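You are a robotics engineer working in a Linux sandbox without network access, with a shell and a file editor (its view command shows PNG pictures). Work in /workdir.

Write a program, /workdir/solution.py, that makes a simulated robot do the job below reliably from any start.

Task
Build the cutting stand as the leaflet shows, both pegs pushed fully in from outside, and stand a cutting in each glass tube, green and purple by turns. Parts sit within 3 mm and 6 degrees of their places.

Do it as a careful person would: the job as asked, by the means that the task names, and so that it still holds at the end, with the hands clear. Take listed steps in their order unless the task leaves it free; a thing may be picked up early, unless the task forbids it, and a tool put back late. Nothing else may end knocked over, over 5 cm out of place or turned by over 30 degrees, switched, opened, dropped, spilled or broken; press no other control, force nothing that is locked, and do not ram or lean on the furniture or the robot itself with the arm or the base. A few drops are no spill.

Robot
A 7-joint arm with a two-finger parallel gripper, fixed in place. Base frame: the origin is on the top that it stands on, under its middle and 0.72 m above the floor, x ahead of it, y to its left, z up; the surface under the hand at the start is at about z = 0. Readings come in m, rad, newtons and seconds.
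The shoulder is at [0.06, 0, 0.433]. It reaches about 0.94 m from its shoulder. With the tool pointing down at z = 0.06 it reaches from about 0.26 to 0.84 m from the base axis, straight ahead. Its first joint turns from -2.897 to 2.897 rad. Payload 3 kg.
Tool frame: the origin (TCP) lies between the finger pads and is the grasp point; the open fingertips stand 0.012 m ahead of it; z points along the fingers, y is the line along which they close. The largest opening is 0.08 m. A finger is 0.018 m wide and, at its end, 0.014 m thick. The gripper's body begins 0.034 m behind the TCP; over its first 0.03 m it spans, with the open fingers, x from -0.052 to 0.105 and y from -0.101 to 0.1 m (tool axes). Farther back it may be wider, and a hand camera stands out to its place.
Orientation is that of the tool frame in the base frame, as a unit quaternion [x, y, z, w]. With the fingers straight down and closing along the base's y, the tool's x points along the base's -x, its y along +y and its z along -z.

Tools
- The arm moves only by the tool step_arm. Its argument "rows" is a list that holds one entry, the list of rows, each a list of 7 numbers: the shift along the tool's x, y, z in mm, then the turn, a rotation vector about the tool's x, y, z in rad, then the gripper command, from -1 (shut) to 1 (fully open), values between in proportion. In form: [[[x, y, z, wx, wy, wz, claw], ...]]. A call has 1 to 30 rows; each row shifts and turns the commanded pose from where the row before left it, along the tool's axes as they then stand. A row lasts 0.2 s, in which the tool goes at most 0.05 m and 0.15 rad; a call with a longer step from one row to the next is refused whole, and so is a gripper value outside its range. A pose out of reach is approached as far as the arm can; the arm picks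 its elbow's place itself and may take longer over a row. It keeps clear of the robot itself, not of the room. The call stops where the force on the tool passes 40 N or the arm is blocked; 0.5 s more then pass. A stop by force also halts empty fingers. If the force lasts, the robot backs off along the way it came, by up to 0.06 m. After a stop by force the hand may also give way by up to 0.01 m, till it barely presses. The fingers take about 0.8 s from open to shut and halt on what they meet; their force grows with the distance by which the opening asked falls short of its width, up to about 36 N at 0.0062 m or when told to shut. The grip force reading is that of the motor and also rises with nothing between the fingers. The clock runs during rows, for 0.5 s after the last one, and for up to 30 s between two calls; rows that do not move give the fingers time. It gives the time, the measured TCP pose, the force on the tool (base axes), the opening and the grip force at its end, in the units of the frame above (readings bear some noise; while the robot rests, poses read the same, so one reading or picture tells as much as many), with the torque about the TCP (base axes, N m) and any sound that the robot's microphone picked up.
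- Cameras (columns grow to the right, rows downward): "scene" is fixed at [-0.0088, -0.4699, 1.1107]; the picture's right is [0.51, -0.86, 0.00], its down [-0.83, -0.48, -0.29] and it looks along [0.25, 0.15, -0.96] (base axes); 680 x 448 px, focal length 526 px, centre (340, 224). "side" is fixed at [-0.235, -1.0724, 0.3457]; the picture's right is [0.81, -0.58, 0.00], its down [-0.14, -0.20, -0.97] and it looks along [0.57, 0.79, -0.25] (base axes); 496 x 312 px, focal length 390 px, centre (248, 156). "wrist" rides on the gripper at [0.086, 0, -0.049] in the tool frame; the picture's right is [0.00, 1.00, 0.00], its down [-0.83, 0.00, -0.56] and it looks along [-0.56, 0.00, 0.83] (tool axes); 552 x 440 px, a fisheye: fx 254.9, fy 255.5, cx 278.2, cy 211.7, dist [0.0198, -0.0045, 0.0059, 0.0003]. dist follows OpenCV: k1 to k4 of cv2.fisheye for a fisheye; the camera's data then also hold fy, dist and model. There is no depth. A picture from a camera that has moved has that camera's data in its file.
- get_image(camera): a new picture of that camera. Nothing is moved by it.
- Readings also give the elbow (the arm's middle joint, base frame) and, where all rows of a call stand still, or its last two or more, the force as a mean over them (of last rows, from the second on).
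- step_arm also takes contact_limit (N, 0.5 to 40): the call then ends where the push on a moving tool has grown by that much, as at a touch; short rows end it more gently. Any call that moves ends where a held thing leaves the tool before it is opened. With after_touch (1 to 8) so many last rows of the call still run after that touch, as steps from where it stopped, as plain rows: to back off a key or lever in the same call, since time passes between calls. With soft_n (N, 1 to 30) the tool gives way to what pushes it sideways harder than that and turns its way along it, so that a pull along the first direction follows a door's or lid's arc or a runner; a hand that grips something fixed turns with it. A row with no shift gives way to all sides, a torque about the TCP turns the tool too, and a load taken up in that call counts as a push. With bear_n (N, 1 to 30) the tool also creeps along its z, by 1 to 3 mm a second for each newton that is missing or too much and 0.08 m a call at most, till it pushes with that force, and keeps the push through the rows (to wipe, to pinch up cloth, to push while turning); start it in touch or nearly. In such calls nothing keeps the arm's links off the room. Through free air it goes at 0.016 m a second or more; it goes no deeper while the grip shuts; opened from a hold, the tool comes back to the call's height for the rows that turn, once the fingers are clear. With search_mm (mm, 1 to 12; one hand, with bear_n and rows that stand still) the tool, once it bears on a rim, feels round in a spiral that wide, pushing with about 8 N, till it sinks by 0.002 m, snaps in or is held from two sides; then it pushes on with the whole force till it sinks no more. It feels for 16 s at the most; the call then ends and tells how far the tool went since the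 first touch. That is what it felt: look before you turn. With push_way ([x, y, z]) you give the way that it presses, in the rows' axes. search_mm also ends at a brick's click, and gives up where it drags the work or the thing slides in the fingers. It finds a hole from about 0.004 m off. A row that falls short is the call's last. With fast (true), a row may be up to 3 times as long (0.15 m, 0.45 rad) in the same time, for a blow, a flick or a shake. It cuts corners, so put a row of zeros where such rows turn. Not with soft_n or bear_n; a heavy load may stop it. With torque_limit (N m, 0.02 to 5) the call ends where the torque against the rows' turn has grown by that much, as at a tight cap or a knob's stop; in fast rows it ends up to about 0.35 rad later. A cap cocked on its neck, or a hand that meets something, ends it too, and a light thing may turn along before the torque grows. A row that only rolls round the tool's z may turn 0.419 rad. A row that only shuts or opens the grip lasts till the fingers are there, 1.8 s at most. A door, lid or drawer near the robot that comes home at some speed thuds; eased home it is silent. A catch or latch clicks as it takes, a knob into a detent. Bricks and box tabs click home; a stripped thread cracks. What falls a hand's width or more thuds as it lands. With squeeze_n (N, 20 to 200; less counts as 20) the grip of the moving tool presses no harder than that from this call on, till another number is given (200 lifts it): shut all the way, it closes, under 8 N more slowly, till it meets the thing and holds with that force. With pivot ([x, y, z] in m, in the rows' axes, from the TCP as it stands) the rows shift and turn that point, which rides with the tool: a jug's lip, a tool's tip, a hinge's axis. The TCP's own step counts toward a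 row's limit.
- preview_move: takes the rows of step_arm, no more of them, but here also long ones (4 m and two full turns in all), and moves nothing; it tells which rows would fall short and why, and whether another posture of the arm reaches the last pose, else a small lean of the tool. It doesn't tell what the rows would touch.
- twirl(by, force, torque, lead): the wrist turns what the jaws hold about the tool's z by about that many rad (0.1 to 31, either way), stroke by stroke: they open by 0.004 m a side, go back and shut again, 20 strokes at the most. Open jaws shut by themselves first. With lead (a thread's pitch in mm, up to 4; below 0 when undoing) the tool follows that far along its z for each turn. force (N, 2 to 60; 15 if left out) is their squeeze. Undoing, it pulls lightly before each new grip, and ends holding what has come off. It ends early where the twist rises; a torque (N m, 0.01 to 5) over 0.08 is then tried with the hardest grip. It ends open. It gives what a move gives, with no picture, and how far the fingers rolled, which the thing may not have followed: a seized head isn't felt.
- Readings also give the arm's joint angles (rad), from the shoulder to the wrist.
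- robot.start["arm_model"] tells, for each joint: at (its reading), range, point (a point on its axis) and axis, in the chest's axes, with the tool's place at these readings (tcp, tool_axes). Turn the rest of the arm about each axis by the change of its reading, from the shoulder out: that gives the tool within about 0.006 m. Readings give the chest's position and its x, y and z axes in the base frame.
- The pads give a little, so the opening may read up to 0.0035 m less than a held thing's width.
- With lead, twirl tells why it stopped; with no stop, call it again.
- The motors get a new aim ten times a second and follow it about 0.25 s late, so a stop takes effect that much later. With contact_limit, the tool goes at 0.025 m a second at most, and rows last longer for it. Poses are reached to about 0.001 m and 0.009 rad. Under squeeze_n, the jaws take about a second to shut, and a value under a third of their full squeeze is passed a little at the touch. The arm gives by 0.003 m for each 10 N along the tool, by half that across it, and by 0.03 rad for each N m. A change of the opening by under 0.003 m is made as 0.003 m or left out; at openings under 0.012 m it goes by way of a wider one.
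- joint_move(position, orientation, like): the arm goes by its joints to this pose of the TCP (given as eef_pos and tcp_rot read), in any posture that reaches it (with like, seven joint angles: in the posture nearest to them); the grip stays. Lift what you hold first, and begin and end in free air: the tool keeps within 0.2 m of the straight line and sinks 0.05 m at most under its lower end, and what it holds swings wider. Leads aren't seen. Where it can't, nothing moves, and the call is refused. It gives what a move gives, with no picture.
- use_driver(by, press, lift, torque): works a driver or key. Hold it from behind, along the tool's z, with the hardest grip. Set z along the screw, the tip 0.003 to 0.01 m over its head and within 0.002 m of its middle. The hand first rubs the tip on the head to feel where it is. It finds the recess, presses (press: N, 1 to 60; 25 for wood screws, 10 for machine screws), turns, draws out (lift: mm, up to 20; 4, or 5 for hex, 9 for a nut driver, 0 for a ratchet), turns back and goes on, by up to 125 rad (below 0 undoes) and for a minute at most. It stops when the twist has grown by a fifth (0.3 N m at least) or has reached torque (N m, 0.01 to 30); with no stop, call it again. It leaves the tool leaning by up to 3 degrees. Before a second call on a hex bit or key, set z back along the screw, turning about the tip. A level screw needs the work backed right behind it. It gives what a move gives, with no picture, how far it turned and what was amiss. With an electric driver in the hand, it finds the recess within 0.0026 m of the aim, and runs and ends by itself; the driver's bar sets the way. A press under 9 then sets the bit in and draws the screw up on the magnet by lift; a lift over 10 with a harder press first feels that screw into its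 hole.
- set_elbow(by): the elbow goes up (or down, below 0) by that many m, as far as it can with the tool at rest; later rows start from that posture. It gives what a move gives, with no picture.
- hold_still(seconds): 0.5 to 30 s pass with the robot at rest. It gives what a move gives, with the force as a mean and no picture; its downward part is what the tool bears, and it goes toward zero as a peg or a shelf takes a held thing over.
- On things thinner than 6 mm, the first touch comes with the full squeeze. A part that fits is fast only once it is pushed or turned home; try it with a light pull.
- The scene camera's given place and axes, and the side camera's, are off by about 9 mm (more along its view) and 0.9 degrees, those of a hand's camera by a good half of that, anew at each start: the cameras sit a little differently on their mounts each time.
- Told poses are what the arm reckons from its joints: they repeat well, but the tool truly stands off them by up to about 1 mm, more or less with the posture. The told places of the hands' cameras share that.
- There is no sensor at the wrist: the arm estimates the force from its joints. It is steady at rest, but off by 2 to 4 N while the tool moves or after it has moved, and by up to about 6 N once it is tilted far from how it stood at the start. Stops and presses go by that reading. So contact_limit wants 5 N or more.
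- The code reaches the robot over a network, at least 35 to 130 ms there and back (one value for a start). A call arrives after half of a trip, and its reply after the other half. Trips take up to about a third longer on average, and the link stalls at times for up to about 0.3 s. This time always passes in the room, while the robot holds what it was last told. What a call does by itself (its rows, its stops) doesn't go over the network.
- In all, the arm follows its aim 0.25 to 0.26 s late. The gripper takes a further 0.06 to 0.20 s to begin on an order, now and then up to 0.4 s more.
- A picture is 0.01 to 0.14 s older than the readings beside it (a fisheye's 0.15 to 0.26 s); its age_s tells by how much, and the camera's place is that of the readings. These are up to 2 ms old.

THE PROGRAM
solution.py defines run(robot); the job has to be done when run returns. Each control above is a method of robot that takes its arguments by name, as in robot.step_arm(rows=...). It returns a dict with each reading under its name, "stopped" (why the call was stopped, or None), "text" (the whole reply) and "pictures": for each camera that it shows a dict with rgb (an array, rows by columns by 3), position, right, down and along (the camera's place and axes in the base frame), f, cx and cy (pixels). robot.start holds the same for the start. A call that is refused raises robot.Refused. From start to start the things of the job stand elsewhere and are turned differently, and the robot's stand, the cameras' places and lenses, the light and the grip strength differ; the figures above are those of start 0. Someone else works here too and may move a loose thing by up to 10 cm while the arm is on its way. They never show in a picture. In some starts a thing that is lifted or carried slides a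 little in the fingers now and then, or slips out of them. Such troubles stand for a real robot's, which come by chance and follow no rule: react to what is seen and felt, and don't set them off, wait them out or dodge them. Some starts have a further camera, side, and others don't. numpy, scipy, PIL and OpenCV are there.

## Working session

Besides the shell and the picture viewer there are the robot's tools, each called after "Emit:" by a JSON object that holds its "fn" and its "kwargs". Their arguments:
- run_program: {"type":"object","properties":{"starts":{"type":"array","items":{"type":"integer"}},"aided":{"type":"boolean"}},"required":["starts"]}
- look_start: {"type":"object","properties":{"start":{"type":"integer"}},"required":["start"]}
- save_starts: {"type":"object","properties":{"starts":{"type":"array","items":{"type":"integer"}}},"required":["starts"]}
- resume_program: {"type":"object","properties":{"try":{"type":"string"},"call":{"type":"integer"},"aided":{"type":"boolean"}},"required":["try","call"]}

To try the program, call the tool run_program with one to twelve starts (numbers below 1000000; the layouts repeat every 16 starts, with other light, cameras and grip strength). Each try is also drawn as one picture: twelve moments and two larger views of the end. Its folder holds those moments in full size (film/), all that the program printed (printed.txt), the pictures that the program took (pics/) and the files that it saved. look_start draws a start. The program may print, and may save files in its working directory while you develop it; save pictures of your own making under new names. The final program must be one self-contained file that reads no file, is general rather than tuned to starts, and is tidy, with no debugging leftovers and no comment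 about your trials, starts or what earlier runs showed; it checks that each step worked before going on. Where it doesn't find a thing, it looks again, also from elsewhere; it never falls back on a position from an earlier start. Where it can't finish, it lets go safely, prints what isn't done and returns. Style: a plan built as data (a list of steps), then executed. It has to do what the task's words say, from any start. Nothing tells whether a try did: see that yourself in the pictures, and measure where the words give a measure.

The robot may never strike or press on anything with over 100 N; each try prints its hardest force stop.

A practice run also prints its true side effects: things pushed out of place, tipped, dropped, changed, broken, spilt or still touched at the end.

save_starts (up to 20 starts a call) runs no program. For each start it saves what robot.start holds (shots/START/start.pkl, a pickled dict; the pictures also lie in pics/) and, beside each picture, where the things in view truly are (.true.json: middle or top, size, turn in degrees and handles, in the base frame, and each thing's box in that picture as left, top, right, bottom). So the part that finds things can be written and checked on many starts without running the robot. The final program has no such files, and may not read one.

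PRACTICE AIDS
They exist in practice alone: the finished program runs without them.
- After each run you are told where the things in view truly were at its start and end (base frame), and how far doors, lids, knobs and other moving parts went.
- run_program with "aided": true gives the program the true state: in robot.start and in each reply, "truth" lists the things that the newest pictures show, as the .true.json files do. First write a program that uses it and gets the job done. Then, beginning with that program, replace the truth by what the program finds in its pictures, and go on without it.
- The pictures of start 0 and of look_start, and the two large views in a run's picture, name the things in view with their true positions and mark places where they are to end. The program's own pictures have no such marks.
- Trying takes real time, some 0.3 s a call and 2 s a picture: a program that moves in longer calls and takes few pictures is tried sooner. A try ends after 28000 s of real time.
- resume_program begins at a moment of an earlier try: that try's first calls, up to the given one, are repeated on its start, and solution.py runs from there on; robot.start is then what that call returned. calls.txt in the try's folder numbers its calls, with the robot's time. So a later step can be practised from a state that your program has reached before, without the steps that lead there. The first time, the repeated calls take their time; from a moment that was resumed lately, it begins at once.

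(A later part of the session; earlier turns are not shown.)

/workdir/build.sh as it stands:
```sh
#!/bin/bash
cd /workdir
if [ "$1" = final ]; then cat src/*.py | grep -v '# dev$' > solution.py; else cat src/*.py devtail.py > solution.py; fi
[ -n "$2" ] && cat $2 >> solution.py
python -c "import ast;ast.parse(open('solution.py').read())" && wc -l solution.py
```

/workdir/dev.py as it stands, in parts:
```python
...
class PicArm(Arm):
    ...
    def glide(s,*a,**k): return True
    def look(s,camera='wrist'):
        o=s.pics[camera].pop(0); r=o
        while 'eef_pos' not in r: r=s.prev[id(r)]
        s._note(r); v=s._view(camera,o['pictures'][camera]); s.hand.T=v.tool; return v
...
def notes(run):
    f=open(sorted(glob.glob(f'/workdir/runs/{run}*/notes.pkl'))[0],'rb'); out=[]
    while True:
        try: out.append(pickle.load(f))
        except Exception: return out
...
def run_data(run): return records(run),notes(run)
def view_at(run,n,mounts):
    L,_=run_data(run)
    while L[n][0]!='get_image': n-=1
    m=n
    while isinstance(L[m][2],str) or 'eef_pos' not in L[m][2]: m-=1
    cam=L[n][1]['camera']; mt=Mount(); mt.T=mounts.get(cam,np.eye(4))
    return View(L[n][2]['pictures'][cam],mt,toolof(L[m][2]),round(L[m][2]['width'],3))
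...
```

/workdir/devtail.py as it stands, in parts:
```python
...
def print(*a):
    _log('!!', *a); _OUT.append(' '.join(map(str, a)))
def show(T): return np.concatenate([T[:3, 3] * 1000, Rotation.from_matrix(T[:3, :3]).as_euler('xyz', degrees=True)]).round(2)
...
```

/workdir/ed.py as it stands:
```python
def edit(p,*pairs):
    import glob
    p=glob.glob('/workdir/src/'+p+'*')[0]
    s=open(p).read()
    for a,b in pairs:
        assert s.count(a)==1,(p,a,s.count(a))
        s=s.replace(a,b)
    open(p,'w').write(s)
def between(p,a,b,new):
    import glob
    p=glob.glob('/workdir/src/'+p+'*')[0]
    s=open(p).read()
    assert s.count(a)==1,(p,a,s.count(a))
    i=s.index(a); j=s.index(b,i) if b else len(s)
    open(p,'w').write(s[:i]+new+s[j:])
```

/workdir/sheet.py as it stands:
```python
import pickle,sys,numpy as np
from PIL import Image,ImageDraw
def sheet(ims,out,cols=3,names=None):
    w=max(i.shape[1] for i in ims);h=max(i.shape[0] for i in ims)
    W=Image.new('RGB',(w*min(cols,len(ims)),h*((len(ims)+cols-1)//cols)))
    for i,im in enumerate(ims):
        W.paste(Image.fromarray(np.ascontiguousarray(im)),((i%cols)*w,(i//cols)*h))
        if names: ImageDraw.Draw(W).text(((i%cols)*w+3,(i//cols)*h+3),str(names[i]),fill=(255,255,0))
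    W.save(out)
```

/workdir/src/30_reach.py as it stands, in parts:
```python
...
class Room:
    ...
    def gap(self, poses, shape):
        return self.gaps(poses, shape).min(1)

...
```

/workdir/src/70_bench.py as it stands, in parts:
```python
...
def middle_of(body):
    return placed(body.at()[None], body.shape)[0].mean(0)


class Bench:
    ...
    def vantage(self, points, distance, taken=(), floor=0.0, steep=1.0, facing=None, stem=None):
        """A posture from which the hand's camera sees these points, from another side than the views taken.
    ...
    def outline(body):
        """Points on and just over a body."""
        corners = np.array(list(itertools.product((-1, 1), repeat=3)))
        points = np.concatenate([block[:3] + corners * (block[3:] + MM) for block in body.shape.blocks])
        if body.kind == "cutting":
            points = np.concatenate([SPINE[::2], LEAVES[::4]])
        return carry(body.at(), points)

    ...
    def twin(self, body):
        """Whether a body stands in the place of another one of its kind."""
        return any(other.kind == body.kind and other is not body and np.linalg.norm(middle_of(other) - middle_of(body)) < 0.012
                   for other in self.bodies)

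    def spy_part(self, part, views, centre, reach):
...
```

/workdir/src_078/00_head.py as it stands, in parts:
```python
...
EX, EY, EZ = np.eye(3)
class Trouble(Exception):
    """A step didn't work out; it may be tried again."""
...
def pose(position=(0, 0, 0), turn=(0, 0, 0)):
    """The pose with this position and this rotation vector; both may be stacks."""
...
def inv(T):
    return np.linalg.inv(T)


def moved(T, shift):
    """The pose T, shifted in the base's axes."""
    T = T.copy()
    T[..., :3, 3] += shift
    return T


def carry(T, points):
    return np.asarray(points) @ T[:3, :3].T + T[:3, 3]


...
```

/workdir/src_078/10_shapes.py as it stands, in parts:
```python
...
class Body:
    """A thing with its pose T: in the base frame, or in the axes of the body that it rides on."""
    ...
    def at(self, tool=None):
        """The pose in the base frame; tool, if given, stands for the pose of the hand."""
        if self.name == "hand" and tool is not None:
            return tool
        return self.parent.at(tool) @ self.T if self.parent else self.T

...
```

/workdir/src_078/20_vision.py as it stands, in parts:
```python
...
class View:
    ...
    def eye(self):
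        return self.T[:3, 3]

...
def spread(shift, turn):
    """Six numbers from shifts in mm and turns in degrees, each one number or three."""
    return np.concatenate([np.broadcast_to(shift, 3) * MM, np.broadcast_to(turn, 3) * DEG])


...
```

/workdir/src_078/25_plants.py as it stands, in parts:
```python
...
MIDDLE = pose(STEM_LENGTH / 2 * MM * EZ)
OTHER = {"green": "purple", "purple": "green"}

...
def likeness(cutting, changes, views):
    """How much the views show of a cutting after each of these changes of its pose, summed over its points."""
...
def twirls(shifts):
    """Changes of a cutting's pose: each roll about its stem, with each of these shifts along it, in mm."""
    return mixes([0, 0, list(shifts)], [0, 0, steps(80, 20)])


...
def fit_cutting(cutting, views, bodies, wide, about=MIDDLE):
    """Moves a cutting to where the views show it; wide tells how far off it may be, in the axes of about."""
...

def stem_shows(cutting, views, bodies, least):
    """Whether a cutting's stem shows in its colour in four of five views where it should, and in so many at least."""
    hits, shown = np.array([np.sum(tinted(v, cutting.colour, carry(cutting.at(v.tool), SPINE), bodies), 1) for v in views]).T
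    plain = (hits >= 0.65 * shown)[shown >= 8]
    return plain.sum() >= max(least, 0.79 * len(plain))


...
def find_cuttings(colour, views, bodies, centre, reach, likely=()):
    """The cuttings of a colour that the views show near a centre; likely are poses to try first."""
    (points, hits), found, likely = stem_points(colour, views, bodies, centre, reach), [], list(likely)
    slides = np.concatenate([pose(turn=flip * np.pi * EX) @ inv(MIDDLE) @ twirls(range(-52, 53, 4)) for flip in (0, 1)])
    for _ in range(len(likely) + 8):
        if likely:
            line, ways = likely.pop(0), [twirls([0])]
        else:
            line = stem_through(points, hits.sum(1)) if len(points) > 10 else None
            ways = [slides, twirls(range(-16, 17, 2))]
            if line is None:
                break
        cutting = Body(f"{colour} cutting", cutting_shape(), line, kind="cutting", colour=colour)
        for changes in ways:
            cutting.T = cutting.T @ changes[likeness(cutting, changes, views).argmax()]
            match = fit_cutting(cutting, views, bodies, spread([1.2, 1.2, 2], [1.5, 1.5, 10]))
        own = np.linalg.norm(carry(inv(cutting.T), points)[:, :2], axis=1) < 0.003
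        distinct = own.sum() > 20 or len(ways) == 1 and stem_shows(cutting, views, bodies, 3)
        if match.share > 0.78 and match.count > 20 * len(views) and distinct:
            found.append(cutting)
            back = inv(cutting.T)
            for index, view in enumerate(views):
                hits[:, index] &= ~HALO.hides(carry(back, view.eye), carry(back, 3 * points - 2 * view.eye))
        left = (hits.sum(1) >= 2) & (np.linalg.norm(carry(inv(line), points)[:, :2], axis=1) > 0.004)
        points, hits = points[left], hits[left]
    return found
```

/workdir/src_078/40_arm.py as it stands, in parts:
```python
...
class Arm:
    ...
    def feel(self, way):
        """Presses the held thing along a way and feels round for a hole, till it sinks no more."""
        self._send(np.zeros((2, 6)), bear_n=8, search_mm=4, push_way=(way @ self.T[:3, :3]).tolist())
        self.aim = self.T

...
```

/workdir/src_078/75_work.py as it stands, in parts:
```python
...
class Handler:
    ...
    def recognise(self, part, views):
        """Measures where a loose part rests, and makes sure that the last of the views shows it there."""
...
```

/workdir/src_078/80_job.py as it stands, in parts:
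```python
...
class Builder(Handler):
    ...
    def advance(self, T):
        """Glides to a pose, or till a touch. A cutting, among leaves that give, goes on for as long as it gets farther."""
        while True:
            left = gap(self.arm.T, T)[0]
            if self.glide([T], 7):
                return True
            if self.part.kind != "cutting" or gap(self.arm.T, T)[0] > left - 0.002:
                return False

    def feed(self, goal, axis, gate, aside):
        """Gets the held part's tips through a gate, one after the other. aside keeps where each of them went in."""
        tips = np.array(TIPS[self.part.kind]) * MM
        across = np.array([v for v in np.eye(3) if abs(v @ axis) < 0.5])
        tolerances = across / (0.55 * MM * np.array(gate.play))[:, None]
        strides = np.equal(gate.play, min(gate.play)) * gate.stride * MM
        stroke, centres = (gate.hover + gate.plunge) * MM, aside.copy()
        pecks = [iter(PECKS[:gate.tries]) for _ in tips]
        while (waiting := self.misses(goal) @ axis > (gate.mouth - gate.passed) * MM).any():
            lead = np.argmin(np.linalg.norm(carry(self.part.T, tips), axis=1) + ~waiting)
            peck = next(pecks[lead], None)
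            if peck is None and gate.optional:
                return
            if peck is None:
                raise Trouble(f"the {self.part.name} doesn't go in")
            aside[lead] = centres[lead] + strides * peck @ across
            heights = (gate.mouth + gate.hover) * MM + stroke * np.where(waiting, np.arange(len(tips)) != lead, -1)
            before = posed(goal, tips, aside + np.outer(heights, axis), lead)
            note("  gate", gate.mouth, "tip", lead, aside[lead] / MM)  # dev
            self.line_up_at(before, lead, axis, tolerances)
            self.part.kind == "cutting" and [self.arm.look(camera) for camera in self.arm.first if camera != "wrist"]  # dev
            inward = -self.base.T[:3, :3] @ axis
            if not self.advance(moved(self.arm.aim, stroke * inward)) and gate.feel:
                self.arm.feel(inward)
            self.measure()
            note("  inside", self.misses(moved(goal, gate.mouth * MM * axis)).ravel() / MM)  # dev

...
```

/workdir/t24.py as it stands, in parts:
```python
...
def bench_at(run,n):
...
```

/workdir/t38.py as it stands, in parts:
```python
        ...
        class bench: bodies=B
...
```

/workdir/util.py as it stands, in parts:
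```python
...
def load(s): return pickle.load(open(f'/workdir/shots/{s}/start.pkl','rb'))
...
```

View /workdir/v/ov.png

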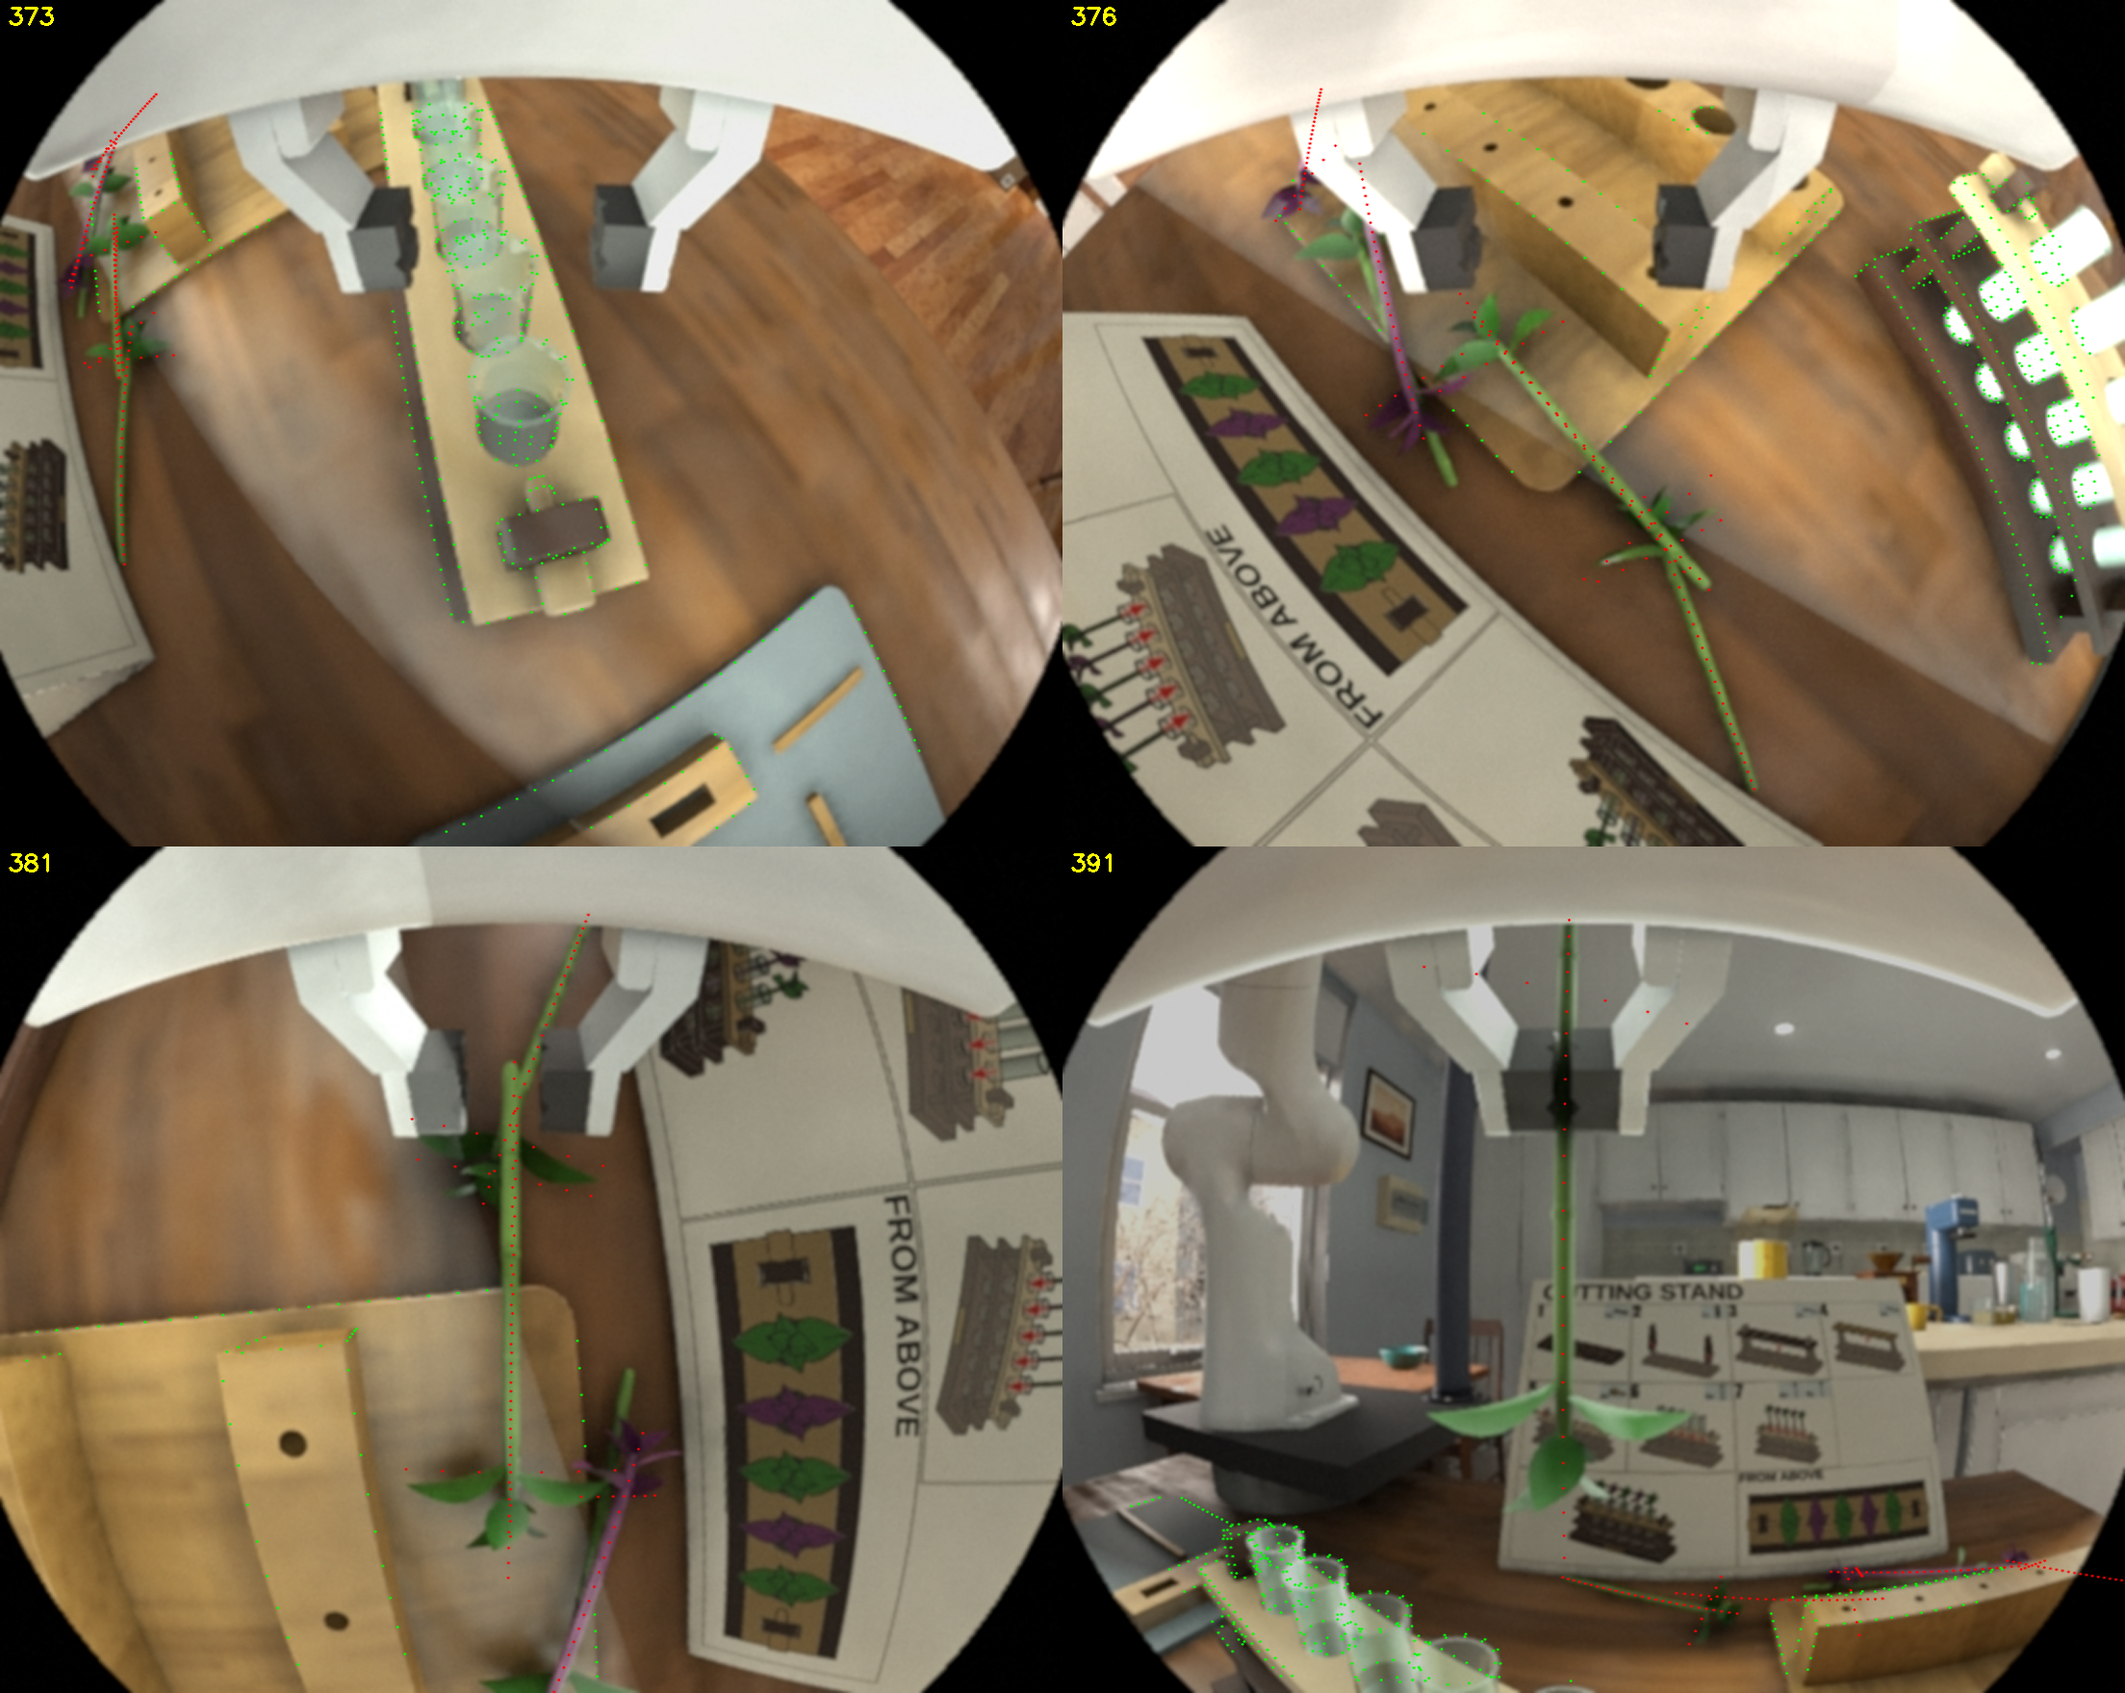

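```bash
cd /workdir && cat t108.py; cat src/40_arm.py
```

```text
import glob,re,numpy as np
rows=[]
for f in sorted(glob.glob('runs/0[5-7]*/log.txt')):
    if int(f[5:8])<54: continue
    L=open(f).read().split('=== step ')
    for blk in L[1:]:
        if 'cutting in tube' not in blk.split('\n')[0] or 'inside' not in blk: continue
        vec=lambda s:np.array(s.split(),float)
        ins=[vec(m) for m in re.findall(r'inside \[([^\]]*)\]',blk)]
        pre=blk[:blk.rindex('inside')]; post=blk[blk.rindex('inside'):]
        held=[(float(a),int(b),vec(c)) for a,b,c in re.findall(r'held ([\d.]+) (\d+) \[([^\]]*)\]',pre)]
        st1=len(re.findall('STOP',pre[pre.rindex('before'):])); 
        F=[vec(m.replace(',',' ')) for m in re.findall(r'STOP.*F=\[([^\]]*)\]',post.split('sight')[0])]
        bad=re.findall(r'!! .*: (.*)',post)
        rows.append((f[5:20],len(ins),np.hypot(*ins[-1][:2]),ins[-1][2],held[-2][0],held[-1][0],np.abs(held[-1][2][3:5]-held[-2][2][3:5]).max(),st1,len(F),max([np.hypot(*x[:2]) for x in F],default=0),bad))
print(len(rows))
for r in rows:
    if r[2]>4.5 or r[-1] or r[4]<0.7 or r[8]>1 or r[7]: print(*[round(x,2) if isinstance(x,float) else x for x in r])


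# ---------------------------------------------------------------- driving the arm

WIDEST = 0.08
ROW_TIME = 0.2


class Arm:
    """The robot's controls, in terms of poses in the base frame."""

    def __init__(self, robot):
        self.robot = robot
        self.mishaps = (Trouble, robot.Refused, ValueError, LookupError)       # what may end a step early
        self.hand = Body("hand", None)
        self.mounts = collections.defaultdict(Mount)
        self._note(robot.start)
        self.aim = self.T       # the commanded pose, from which the next rows go on
        self.opening = min(self.width, WIDEST)
        self.first = {name: self._view(name, picture) for name, picture in robot.start["pictures"].items()}
        self.at_rest = True

    @property
    def T(self):
        return self.hand.T

    def _note(self, reply):
        self.hand.T = pose(reply["eef_pos"])
        self.hand.T[:3, :3] = Rotation.from_quat(reply["tcp_rot"]).as_matrix()
        self.q, self.stopped = np.array(reply["joint angles"], float), reply.get("stopped")
        self.width, self.squeeze = reply["width"], reply["grasp_force"]
        self.force = np.array(reply["force"], float)  # dev
        self.hand.shape = hand_shape(round(self.width, 3))
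        self.at_rest = False

    def _view(self, camera, picture):
        return View(picture, self.mounts[camera], self.T, round(self.width, 3))

    def _send(self, moves, **options):
        claw = float(np.clip(2 * self.opening / WIDEST - 1, -1, 1))
        rows = [[float(v) for v in move * [1e3, 1e3, 1e3, 1, 1, 1]] + [claw] for move in moves]
        self._note(self.robot.step_arm(rows=[rows], **options))

    def _arrived(self, aim):
        """Notes the commanded pose, unless the tool has stayed far from it."""
        distance, angle = gap(self.T, aim)
        near = distance < 0.005 and angle < 0.04
        self.aim = aim if near else self.T
        return near

    def glide(self, corners, speed=0.06, touch=None, rest=False, **options):
        """Goes straight from pose to pose; touch (N) ends it at a contact. Tells whether it got there."""
        way = [self.aim] + list(corners)
        poses = line_up(way, speed * ROW_TIME, 0.06)
        moves = [twist(move) for move in inv(poses[:-1]) @ poses[1:]] + [np.zeros(6)] * (2 if rest else 0)
        if touch:
            options["contact_limit"] = touch
        for some in np.array_split(np.array(moves), -(-len(moves) // 30)):
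            self._send(some, **options)
            if self.stopped:
                poses = line_up(way, 0.0003, 0.003)
                self._arrived(poses[np.argmin(((poses - self.T)[:, :3] ** 2 @ [0.01, 0.01, 0.01, 1]).sum(1))])
                return False
        self.at_rest = rest
        return self._arrived(way[-1])

    def land(self, T, tip, axis, tolerances):
        """Goes to T, and comes at it anew along an axis till a tip is as near to its place as the tolerances ask.

        tip is in the tool's axes; each tolerance is a direction, divided by the miss that is allowed along it.
        """
        way = [T]
        for _ in range(8):
            self.aim = blend(self.aim, self.T, 0.4)
            if not self.glide(way, touch=10, rest=True):
                return False
            note("      land", (carry(self.T, tip) - carry(T, tip)) @ tolerances.T)  # dev
            if np.linalg.norm(tolerances @ (carry(self.T, tip) - carry(T, tip))) < 1:
                break
            way = [moved(T, 0.002 * axis), T]
        return True

    def feel(self, way):
        """Presses the held thing along a way and feels round for a hole, till it sinks no more."""
        self._send(np.zeros((2, 6)), bear_n=8, search_mm=4, push_way=(way @ self.T[:3, :3]).tolist())
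        self.aim = self.T

    def wipe(self, stroke):
        """Goes along a stroke with the fingertips bearing lightly on what is under them."""
        count = int(np.linalg.norm(stroke) / 0.003) + 1
        move = np.append(stroke @ self.T[:3, :3] / count, np.zeros(3))
        self._send([0 * move] * 4 + [move] * count, bear_n=5)
        self.aim = self.T

    def jaws(self, opening, squeeze=None):
        self.opening = min(opening, WIDEST)
        self._send(np.zeros((3, 6)), **({"squeeze_n": squeeze} if squeeze else {}))
        self.at_rest = True

    def swing(self, q):
        """Goes by its joints to this posture, in halves if the robot won't do it at once. Tells whether it got there."""
        T = forward(q)[0]
        try:
            self._note(self.robot.joint_move(position=T[:3, 3].tolist(), like=q.tolist(),
                                             orientation=Rotation.from_matrix(T[:3, :3]).as_quat().tolist()))
        except self.robot.Refused:
            return np.abs(q - self.q).max() > 0.6 and self.swing((self.q + q) / 2) and self.swing(q)
        self._arrived(T)
        return not self.stopped

    def look(self, camera="wrist"):
        if not self.at_rest:
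            self._send(np.zeros((1, 6)))
            self.at_rest = True
        view = self._view(camera, self.robot.get_image(camera=camera)["pictures"][camera])
        self.hand.T = view.tool
        return view
```

```bash
cd /workdir && cat > t117.py <<'E'
import glob,re,numpy as np,collections
tot=0; C=collections.Counter()
for f in sorted(glob.glob('runs/0[5-7]*/log.txt')):
    if int(f[5:8])<54: continue
    L=open(f).read().split('=== step ')
    for blk in L[1:]:
        if 'cutting in tube' not in blk.split('\n')[0] or 'inside' not in blk: continue
        pre=blk[:blk.rindex('inside')]; post=blk[blk.rindex('inside'):]
        g=re.findall(r'STOP row (\d+).*F=\[([^\]]*)\]',pre[pre.rindex('before'):])
        d=re.findall(r'STOP row (\d+).*F=\[([^\]]*)\]',post.split('sight')[0])
        bad=re.findall(r'!! .*: (.*)',post); tot+=1
        sight=re.findall(r'sight .*\[([^\]]*)\]',post)[-1:]
        if g or d or bad: print(f[5:19],blk[:24][-6:],'gate',g[:2],'down',[x[0] for x in d],d[:1] and d[0][1],[b[-28:] for b in bad],[np.array(s.split(),float).round()[2] for s in sight])
print(tot)
E
./py t117.py | cut -c1-230
```

```text
054_start20000 ube 3  gate [('4', '-4.3, 0.1, 6.9')] down ['3', '1', '2', '2', '1', '2', '2', '2'] -5.4, 0.8, 5.7 ["ng doesn't show on the stand"] [np.float64(2.0)]
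054_start20001 tube 2 gate [] down ['5'] -3.8, 2.2, -4.7 [] [np.float64(1.0)]
054_start20011 ube 5  gate [] down ['8', '2'] -1.2, -0.7, 0.1 [] [np.float64(2.0)]
054_start20013 tube 4 gate [] down ['6', '2'] -5.7, 0.7, -3.7 [] [np.float64(2.0)]
054_start20028 ube 1  gate [('3', '-1.2, -0.1, -0.6')] down ['2', '2', '5', '4'] -0.8, 0.7, 0.4 [] [np.float64(31.0)]
063_start20027 ube 5  gate [] down ['5', '1'] 5.5, -2.2, 0.1 [] [np.float64(1.0)]
063_start20040 ube 5  gate [] down ['9'] 2.1, -3.0, 2.7 [] [np.float64(0.0)]
063_start20042 tube 4 gate [] down ['4', '1'] -1.4, -2.8, 0.8 [" doesn't go all the way down"] []
063_start20042 tube 4 gate [] down ['7', '2'] -2.4, 2.0, -1.2 [] [np.float64(2.0)]
063_start20045 tube 4 gate [] down ['5', '3', '1'] 1.0, -2.1, -1.2 [] [np.float64(2.0)]
068_start30002 tube 4 gate [] down ['6', '1'] -1.0, -2.0, 2.6 [] [np.float64(1.0)]
068_start30005 ube 5  gate [] down ['9'] 5.5, 0.6, -0.2 [] [np.float64(2.0)]
068_start30007 ube 5  gate [('3', '2.1, 2.3, -1.8')] down ['4'] 2.3, 2.1, -0.5 ["ng doesn't show on the stand"] [np.float64(-0.0)]
069_start30013 tube 4 gate [] down ['3'] 0.4, -0.6, -0.8 [] [np.float64(2.0)]
069_start30022 tube 4 gate [] down ['5', '1'] -2.9, -3.2, 6.3 [] [np.float64(1.0)]
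069_start30022 ube 5  gate [] down ['7'] -1.9, -1.2, 4.7 [] [np.float64(3.0)]
070_start30012 ube 1  gate [('3', '-1.1, -3.4, 1.0'), ('1', '-0.8, -2.9, 0.3')] down ['1'] -0.6, -2.7, 0.6 [" doesn't go all the way down"] []
070_start30030 tube 4 gate [] down ['2', '2'] 1.7, 5.0, 2.1 [] [np.float64(0.0)]
070_start30033 tube 4 gate [] down ['8'] 0.6, 0.5, -2.7 [] [np.float64(2.0)]
073_start30027 tube 4 gate [] down ['6', '2'] -2.4, -0.2, -1.5 [] [np.float64(1.0)]
073_start30028 ube 1  gate [('4', '-4.2, -0.1, 0.0')] down ['2', '2', '2', '2', '3', '2', '2', '2', '2'] -4.8, 0.3, 1.5 ["ng doesn't show on the stand"] [np.float64(4.0)]
073_start30035 ube 3  gate [] down ['5', '3', '3'] 2.9, 0.7, 2.7 [] [np.float64(2.0)]
073_start30036 tube 2 gate [] down [] [] ["ng doesn't show on the stand"] [np.float64(-0.0)]
073_start30038 tube 2 gate [('3', '4.0, -3.0, 1.9')] down ['3', '2', '2', '2'] 3.7, -1.6, 1.7 ["ng doesn't show on the stand"] [np.float64(30.0)]
073_start30039 ube 5  gate [('3', '1.9, -2.6, -2.5')] down [] [] ["ng doesn't show on the stand"] [np.float64(0.0)]
073_start30042 tube 4 gate [] down ['5', '2', '1', '2', '2'] -0.1, -1.4, 2.4 [] [np.float64(3.0)]
078_start30012 ube 1  gate [('4', '0.3, -3.9, 0.6'), ('2', '0.1, -4.0, -0.8')] down ['1'] 0.0, -3.3, -0.8 [" doesn't go all the way down"] []
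078_start30028 ube 1  gate [('3', '-4.4, -1.9, 0.5'), ('2', '-4.3, -1.4, -0.6')] down ['4', '2', '2', '2', '2'] -3.8, 0.1, 0.9 ['g slipped out of the fingers'] []
078_start30044 ube 1  gate [('3', '0.8, -0.2, 1.9'), ('2', '1.6, -1.0, 1.3')] down ['1'] 0.5, 0.2, 2.2 [" doesn't go all the way down"] []
078_start30044 ube 3  gate [('4', '0.8, 0.5, 2.4'), ('3', '0.6, 0.0, 3.8')] down ['2'] 0.0, -0.2, 1.7 [" doesn't go all the way down"] []
078_start30048 tube 4 gate [('3', '-1.7, 1.4, -1.3')] down ['4', '2', '2'] -0.7, 0.4, -1.3 ["ng doesn't show on the stand"] [np.float64(14.0)]
078_start30048 tube 2 gate [] down ['3', '2', '1', '1'] 1.4, -1.0, -1.6 [" doesn't go all the way down"] []
078_start30048 tube 4 gate [] down ['3', '2', '2'] -1.5, 0.9, -0.4 [" doesn't go all the way down"] []
402
```

```bash
cd /workdir && cat > e1.py <<'E'
from ed import edit
edit('25',
('''def stem_shows(''','''def right_way_round(cutting, views, bodies):
    """Turns a cutting end for end if the views show it better so: its cut end may lie among another one's leaves."""
    first, changes = cutting.T, MIDDLE @ pose(turn=np.pi * EX) @ inv(MIDDLE) @ twirls(range(-40, 41, 4))
    cutting.T = first @ changes[likeness(cutting, changes, views).argmax()]
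    fit_cutting(cutting, views, bodies, ON_ITS_LINE)
    changes = np.array([inv(cutting.T) @ first, np.eye(4)])
    cutting.T = cutting.T @ changes[likeness(cutting, changes, views).argmax()]


def same_stem(cutting, other):
    """Whether two cuttings are one, either way round."""
    x, y, z = carry(inv(cutting.at() @ MIDDLE) @ other.at() @ MIDDLE, np.outer([-0.035, 0.035], EZ)).T
    return cutting.colour == other.colour and np.hypot(x, y).mean() < 0.0035 and abs(z.mean()) < 0.06


def stem_shows('''),
('''OTHER = {''','''ON_ITS_LINE = spread([1.2, 1.2, 2], [1.5, 1.5, 10])     # a cutting whose stem has been found
OTHER = {'''),
('''bodies, spread([1.2, 1.2, 2], [1.5, 1.5, 10]))
        own''','''bodies, ON_ITS_LINE)
        own'''),
('''        if match.share > 0.78 and match.count > 20 * len(views) and distinct:
''','''        new = not any(same_stem(cutting, other) for other in found)
        if match.share > 0.78 and match.count > 20 * len(views) and distinct and new:
'''))
edit('70',
('''        return any(other.kind == body.kind and other is not body and np.linalg.norm(middle_of(other) - middle_of(body)) < 0.012
                   for other in self.bodies)
''','''        return any(same_stem(body, other) if body.kind == "cutting" else np.linalg.norm(middle_of(other) - middle_of(body)) < 0.012
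                   for other in self.bodies if other.kind == body.kind and other is not body)
'''))
edit('75',
('''[1.5, 1.5, 10]))
            match = cutting_match''','''[1.5, 1.5, 10]))
            right_way_round(part, views, bodies)
            match = cutting_match'''))
edit('80',
('''        """Glides to a pose, or till a touch. A cutting, among leaves that give, goes on for as long as it gets farther."""
        while True:
            left = gap(self.arm.T, T)[0]
            if self.glide([T], 7):
                return True
            if self.part.kind != "cutting" or gap(self.arm.T, T)[0] > left - 0.002:
                return False
''','''        """Glides to a pose among leaves that give way: after a touch it goes on, for as long as it gets farther."""
        left = np.inf
        while gap(self.arm.T, T)[0] < left - 0.002:
            left = gap(self.arm.T, T)[0]
            if self.glide([T], 7):
                break
'''),
('''            self.part.kind == "cutting" and [self.arm.look(camera) for camera in self.arm.first if camera != "wrist"]  # dev
''',''),
('''            if not self.advance(moved(self.arm.aim, stroke * inward)) and gate.feel:
                self.arm.feel(inward)
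''','''            touched = not self.glide([moved(self.arm.aim, stroke * inward)], 7)
            if touched and self.part.kind == "cutting":     # that turns it in the fingers, in a way that hardly shows
                raise Trouble(f"the {self.part.name} met the tube's rim")
            if touched and gate.feel:
                self.arm.feel(inward)
'''))
E
./py e1.py; cat > t118.py <<'E'
from dev import *
for f in sorted(glob.glob('runs/0[5-7]*/notes.pkl')):
    run=f.split('/')[1]
    if int(run[:3]) not in (54,63,68,69,70,73,78): continue
    fh=open(f,'rb'); k=0
    while k<2:
        try: n,t,st=pickle.load(fh)
        except Exception: break
        k+=t.startswith('===')
    C=[Body(b[0],None,b[3],kind='cutting',colour=b[2]) for b,kn in zip(st['bodies'],st['known']) if b[1]=='cutting' and kn]
    o=[]
    for a,b in itertools.combinations(C,2):
        x,y,z=carry(inv(a.at()@MIDDLE)@b.at()@MIDDLE,np.outer([-.035,.035],EZ)).T
        if a.colour==b.colour and np.hypot(x,y).mean()<.012: o.append((np.hypot(x,y)*1e3,z*1e3))
    if o or len(C)<5: print(run,int(run[9:])%16,len(C),o)
E
./py t118.py
```

```text
063_start20034 2 4 []
069_start30021 5 4 []
073_start30042 10 4 []
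078_start30012 12 4 []
078_start30044 12 5 [(array([19.418,  0.802]), array([149.39 ,  81.911]))]
```

```bash
cd /workdir && cat > e1.py <<'E'
from ed import edit
edit('25',('''        new = not any(same_stem(cutting, other) for other in found)
''',''),(' and distinct and new:',' and distinct:'))
E
./py e1.py; cat > t118.py <<'E'
from dev import *
for f in sorted(glob.glob('runs/0[5-7]*/notes.pkl')):
    run=f.split('/')[1]
    if int(run[:3]) not in (54,63,68,69,70,73,78): continue
    N=notes(run); seen=set()
    for i,(n,t,st) in enumerate(N):
        if i==0 or N[i-1][1] not in('search',): continue
        C=[Body(b[0],None,b[3],kind='cutting',colour=b[2]) for b,kn in zip(st['bodies'],st['known']) if b[1]=='cutting' and kn]
        for a,b in itertools.combinations(C,2):
            R=inv(a.at()@MIDDLE)@b.at()@MIDDLE
            x,y,z=carry(R,np.outer([-.035,.035],EZ)).T
            key=round(z[0]*1e3)
            if a.colour==b.colour and np.hypot(x,y).mean()<.014 and key not in seen: seen.add(key); print(run,n,np.hypot(x,y)*1e3,z*1e3)
E
./py t118.py
```

```text
070_start30028 43 [23.906  3.783] [147.288  80.342]
078_start30012 61 [7.591 2.292] [ 45.503 -23.8  ]
078_start30044 43 [19.418  0.802] [149.39   81.911]
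```

```bash
cd /workdir && sed -i 's/np.hypot(x, y).mean() < 0.0035/np.hypot(x, y).mean() < 0.007/' src/25_plants.py && sed -n 95,300p src/30_reach.py
```

```text
def spare_reach(poses):
    """By how much poses are within reach, by a quick test that passes all that the arm can reach, and some more."""
    span = poses[..., :3, 3] - HAND_LENGTH * poses[..., :3, 2] - SHOULDER
    along = (span * poses[..., :3, 2]).sum(-1)
    across = np.sqrt(np.maximum((span ** 2).sum(-1) - along ** 2, 0))
    return np.minimum(0.718 - np.hypot(along, across - WRIST_OFFSET), np.hypot(along, across + WRIST_OFFSET) - 0.22)


def line_up(corners, shift=0.012, turn=0.1):
    """Poses close together along the straight ways from each of these poses to the next."""
    poses = [corners[0][None]]
    for A, B in zip(corners, corners[1:]):
        distance, angle = gap(A, B)
        count = int(np.ceil(max(distance / shift, angle / turn, 1e-6)))
        poses.append(blend(A, B, np.arange(1, count + 1) / count))
    return np.concatenate(poses)


# ---------------------------------------------------------------- free room

FAR = 0.03      # gaps are measured up to this ...
BATCH = 300     # ... and for so many poses at a time, to spare memory
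ARM_MARGIN, SWING_MARGIN = 0.012, 0.025
CHANCE = np.random.default_rng(0)       # for the stops on a way round things
LEAST_GAP = {"mounting": 3.0, "leaflet": 4.0, "counter": 8.0, "cutting": -9.0}     # mm; leaves may be brushed


def placed(poses, shape):
    """Middles, axes and half sizes of a shape's blocks at each of these poses."""
    blocks = np.array(shape.blocks)
    middle = np.einsum("kij,mj->kmi", poses[:, :3, :3], blocks[:, :3]) + poses[:, None, :3, 3]
    return (middle.reshape(-1, 3), np.repeat(poses[:, :3, :3], len(blocks), 0), np.tile(blocks[:, 3:], (len(poses), 1)))


def block_gaps(a, b):
    """At least how far blocks are apart, pair by pair, by their separating axes."""
    (middle_a, axes_a, half_a), (middle_b, axes_b, half_b) = a, b
    R = axes_a.transpose(0, 2, 1) @ axes_b
    t = np.einsum("nki,nk->ni", axes_a, middle_b - middle_a)
    size, i, j = np.abs(R), [1, 2, 0], [2, 0, 1]
    faces_a = np.abs(t) - half_a - np.einsum("nij,nj->ni", size, half_b)
    faces_b = np.abs(np.einsum("nij,ni->nj", R, t)) - half_b - np.einsum("nij,ni->nj", size, half_a)
    crossed = (np.abs(t[:, j, None] * R[:, i] - t[:, i, None] * R[:, j])
               - half_a[:, i, None] * size[:, j] - half_a[:, j, None] * size[:, i]
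               - half_b[:, None, i] * size[:, :, j] - half_b[:, None, j] * size[:, :, i])
    sine = np.sqrt(np.maximum(1 - R ** 2, 1e-9))
    crossed = np.where(sine > 0.05, crossed / sine, -1).reshape(-1, 9)
    return np.hstack([faces_a, faces_b, crossed]).max(1)


def ball_gaps(middles, radii, blocks):
    """Gaps between balls (..., balls, 3) and blocks, as (..., balls, blocks)."""
    centre, axes, half = blocks
    off = np.abs(np.einsum("...nk,nki->...ni", middles[..., None, :] - centre, axes)) - half
    return np.linalg.norm(np.maximum(off, 0), axis=-1) - radii[:, None]


class Room:
    """The blocks of these bodies, to be kept clear of; no way starts near one of the shunned postures."""

    def __init__(self, bodies, shunned=()):
        self.shunned = np.reshape(shunned, (-1, 1, 7))
        parts = [placed(body.at()[None], body.shape) for body in bodies]
        self.blocks = tuple(np.concatenate(column) for column in zip(*parts))
        self.extent = np.einsum("nij,nj->ni", np.abs(self.blocks[1]), self.blocks[2])
        self.kinds = np.array([body.kind for body in bodies for _ in body.shape.blocks])
        self.least = np.array([LEAST_GAP.get(kind, 0.7) * MM for kind in self.kinds])

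    def gaps(self, poses, shape, far=FAR):
        """For a shape at each of these poses, the gap to each block of the room, up to far."""
        if len(poses) > BATCH:
            return np.concatenate([self.gaps(some, shape, far) for some in np.array_split(poses, len(poses) // BATCH + 1)])
        middle, axes, half = placed(poses, shape)
        extent = np.einsum("nij,nj->ni", np.abs(axes), half) + far
        near = np.ones((len(middle), len(self.extent)), bool)
        for axis in range(3):
            near &= np.abs(middle[:, axis, None] - self.blocks[0][:, axis]) < extent[:, axis, None] + self.extent[:, axis]
        mine, theirs = np.nonzero(near)
        gaps = np.full(near.shape, far)
        gaps[mine, theirs] = block_gaps((middle[mine], axes[mine], half[mine]), [c[theirs] for c in self.blocks])
        return gaps.reshape(len(poses), len(shape.blocks), len(self.extent)).min(1).clip(None, far)

    def tightness(self, poses, shape, exempt=None):
        """A cost for each pose that grows as the shape comes near to blocks, and is infinite where it's too near.

        exempt gives for each block a gap that is accepted as it is.
        """
        gaps = self.gaps(poses, shape, 0.016)
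        if exempt is not None:
            gaps[gaps >= exempt] = FAR
        cost = np.where(self.kinds == "cutting", 0.5 - gaps / 0.008, 1 - (gaps - self.least) / 0.007).clip(0) ** 2
        return np.where((gaps < self.least).any(1), np.inf, cost.sum(1))

    def gap(self, poses, shape):
        return self.gaps(poses, shape).min(1)

    def arm_gap(self, q, loads):
        """For a stack of postures, the least gap round the arm's links: to the room, to each other and to the loads.

        loads lists the shapes that go with the tool, each with its pose in the tool's axes.
        """
        tool, balls = forward(q)
        column, inner, outer, wrist = BALL_LINK <= 1, BALL_LINK <= 2, BALL_LINK >= 2, BALL_LINK >= 4
        apart = np.linalg.norm(balls[:, column, None] - balls[:, None, wrist], axis=-1)
        least = (apart - BALL_RADIUS[column, None] - BALL_RADIUS[wrist]).min((1, 2)) - 0.005
        tall = self.blocks[0][:, 2] + self.extent[:, 2] > balls[:, outer, 2].min() - BALL_RADIUS.max() - FAR
        gaps = ball_gaps(balls[:, outer], BALL_RADIUS[outer], [c[tall] for c in self.blocks])
        least = np.minimum(least, gaps.min((1, 2), initial=FAR))
        for shape, T in loads:
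            back = inv(tool @ T)
            local = np.einsum("kij,knj->kni", back[:, :3, :3], balls[:, inner]) + back[:, None, :3, 3]
            least = np.minimum(least, ball_gaps(local, BALL_RADIUS[inner], placed(np.eye(4)[None], shape)).min((1, 2)))
        return least

    def load_gap(self, tools, loads):
        return np.min([self.gap(tools @ T, shape) for shape, T in loads], 0)

    def posture_gap(self, q, loads):
        return np.minimum(self.load_gap(forward(q)[0], loads), self.arm_gap(q, loads))

    def posture_path(self, corners, loads, near=None):
        """The easiest postures along these poses of the tool that keep clear, with their cost; or (inf, None)."""
        options = postures(corners[0])
        options = options[(np.abs(options - self.shunned).max(-1) > 0.4).all(0)]
        cost = strain(options) + (0 if near is None else 0.12 * np.abs(options - near).sum(-1))
        options, cost = options[np.argsort(cost)], np.sort(cost)
        poses = line_up(corners, 0.05, 0.3)[1:]
        for _ in range(6):
            if not len(options):
                break
            if self.arm_gap(options[:1], loads)[0] > ARM_MARGIN:
                path = follow(options[0], poses)
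                if path is not None and self.arm_gap(path, loads).min() > ARM_MARGIN:
                    return cost[0] - strain(path[0]) + strain(path).max(), path
            other = np.abs(options - options[0]).max(-1) > 0.5
            options, cost = options[other], cost[other]
        return np.inf, None

    def swing_clear(self, a, b, loads):
        """Whether the arm can go straight by its joints from one posture to another."""
        q = np.linspace(a, b, int(np.abs(b - a).max() / 0.035) + 3)
        places = forward(q)[0][:, :3, 3]
        share = np.clip((places - places[0]) @ unit(places[-1] - places[0]), 0, np.linalg.norm(places[-1] - places[0]))
        stray = np.linalg.norm(places - places[0] - share[:, None] * unit(places[-1] - places[0]), axis=-1)
        if stray.max() > 0.17 or places[:, 2].min() < places[[0, -1], 2].min() - 0.035:
            return False
        gaps, gone = self.posture_gap(q, loads), np.abs(q - a).max(-1)
        leeway = np.minimum(gaps[0] + 0.05 * gone, gaps[-1] + 0.05 * gone[::-1]) - 0.002
        return bool((gaps >= np.minimum(SWING_MARGIN, leeway)).all())

    def exits(self, q, loads):
        """Postures in freer air, near and far, that the tool reaches from this one on a straight line."""
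        tool, found = forward(q)[0], []
        ways = [EZ, -tool[:3, 2]] + [unit(up * EZ + heading(turn * DEG)) for up in (2, 0.6) for turn in range(0, 360, 45)]
        lines = pose(np.arange(27)[:, None] * 0.01 * np.array(ways)[:, None]) @ tool
        gaps = self.load_gap(lines.reshape(-1, 4, 4), loads).reshape(len(ways), -1)
        for length in (6, 15, 26):
            least = gaps[:, :length + 1].min(1)
            cost = np.array(ways) @ -EZ - 150 * gaps[:, length] - 60 * least
            for index in np.argsort(cost):
                path = follow(q, lines[index, length % 5 + 5:length + 1:5]) if least[index] > min(gaps[0, 0] - MM, 0.005) else None
                if path is not None and self.arm_gap(path[1:], loads).min() > ARM_MARGIN:
                    found.append(path[-1])
                    break
        return found

    def shortest(self, first, stops, last, loads, barred):
        """The shortest way by these stops from the first of the first postures to the last of the last; or None."""
        nodes, queue, reached = [*first, *stops, *last], [(0.0, 0, 0, False, [])], set()
        while queue:
            length, i, j, straight, legs = heapq.heappop(queue)
            if j in reached or any(np.abs(np.array([nodes[i], nodes[j]]) - leg).max() < 0.1 for leg in barred if j):
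                continue
            if j and not straight and not self.swing_clear(nodes[i], nodes[j], loads):
                continue
            reached.add(j)
            if j == len(nodes) - 1:
                return [(nodes[k], straight) for k, straight in legs]
            for k in set(range(len(nodes))) - reached:
                tight = j == 0 and k < len(first) or k == len(nodes) - 1 and j >= len(nodes) - len(last)
                for straight in {False, tight}:
                    cost = np.abs(nodes[k] - nodes[j]).max() * (1 + 4 * straight) + 0.5 + 2 * straight
                    heapq.heappush(queue, (length + cost, j, k, straight, legs + [(k, straight)]))
        return None

    def route(self, start, goal, loads, barred):
        """A short way from one posture to another that has none of the barred legs; None if there is none.

        Each leg is a posture, and whether it takes a careful straight move of the tool, as in a tight spot.
        """
        legs = self.shortest([start], [], [goal], loads, barred)
        if legs:
            return legs
        first, last = [start] + self.exits(start, loads), self.exits(goal, loads) + [goal]
        hubs = [np.array([np.arctan2(*(forward(q)[0][:3, 3] - SHOULDER)[1::-1]).clip(-2.6, 2.6), -0.2, 0, 2.15, 0, 1.19, q[6]])
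                for q in (start, goal)]
        known = np.array(first + hubs + last)
        stops = np.array(hubs + [(a + b) / 2 for a in first[-2:] for b in last[-3:-1]])
        for count in (0, 80, 400, 800):
            a, b = known[CHANCE.integers(len(known), size=(2, count))]
            more = a + CHANCE.uniform(size=(count, 1)) ** 2 * (b - a) + CHANCE.normal(scale=0.3, size=(count, 7))
            stops = np.concatenate([stops, more.clip(Q_LOW + 0.1, Q_HIGH - 0.1)])
            legs = self.shortest(first, stops[self.posture_gap(stops, loads) >= SWING_MARGIN], last, loads, barred)
            if legs:
                return legs
        return None
```

```bash
cd /workdir && cat > t119.py <<'E'
from t24 import *
for run,n in (('078_start30028',397),('078_start30044',401),('078_start30036',400),('078_start30046',488)):
    L,N=run_data(run); w=bench_at(run,n); st=[x for x in N if x[0]<=n][-1][2]
    tool=[x for x in N if x[0]>n and x[1]=='width'][0][2]['tool']
    c=min((b for b in w.bench.bodies if b.kind=='cutting'),key=lambda b:np.linalg.norm(carry(inv(b.at()),tool[:3,3])[:2]))
    pics=[m for m in range(n+1) if L[m][0]=='get_image' and L[m][1]['camera']=='wrist'][-3:]
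    views=[view_at(run,m,st['mounts']) for m in pics]
    T=c.at(); t=time.time(); w.recognise(c,views[:2]); print(run,show(inv(T)@c.at()),time.time()-t,w.bench.twin(c))
    q=w.bench.vantage(w.bench.outline(c),.2); w.bench.unreached.append(q); print(q,w.bench.vantage(w.bench.outline(c),.2))
E
./py t119.py && ./build.sh && cp -r src src_079 && rm -f runs/077*/rec.pkl
```

```text
078_start30028 [ -0.61  -1.65 163.87 179.92  -1.72  83.04] 0.17754364013671875 False
[ 0.839  0.626  0.411  2.312 -0.355 -0.056 -3.168] [ 0.753  0.661  0.438  2.264 -0.773 -0.018 -2.823]
078_start30044 [ -0.97   3.   164.84 179.31   1.43  82.96] 0.167466402053833 False
[1.276 0.561 0.007 2.161 1.376 0.527 0.793] [ 1.208  0.726 -0.014  1.817  0.694  0.975  0.678]
078_start30036 [-0.08 -2.43 -0.14 -2.35 -0.04 -0.87] 0.16488981246948242 False
[ 1.177  0.523  0.123  2.117 -0.406  0.13  -3.11 ] [ 1.624  0.531 -0.237  2.177  0.445  0.011 -2.881]
078_start30046 [ -0.91  -1.53  -1.7   -0.97  -0.64 -59.87] 0.16327834129333496 False
[1.282 1.031 0.302 1.361 0.196 0.709 1.252] [1.249 1.268 0.309 0.916 0.318 1.13  1.195]
2978 solution.py
```

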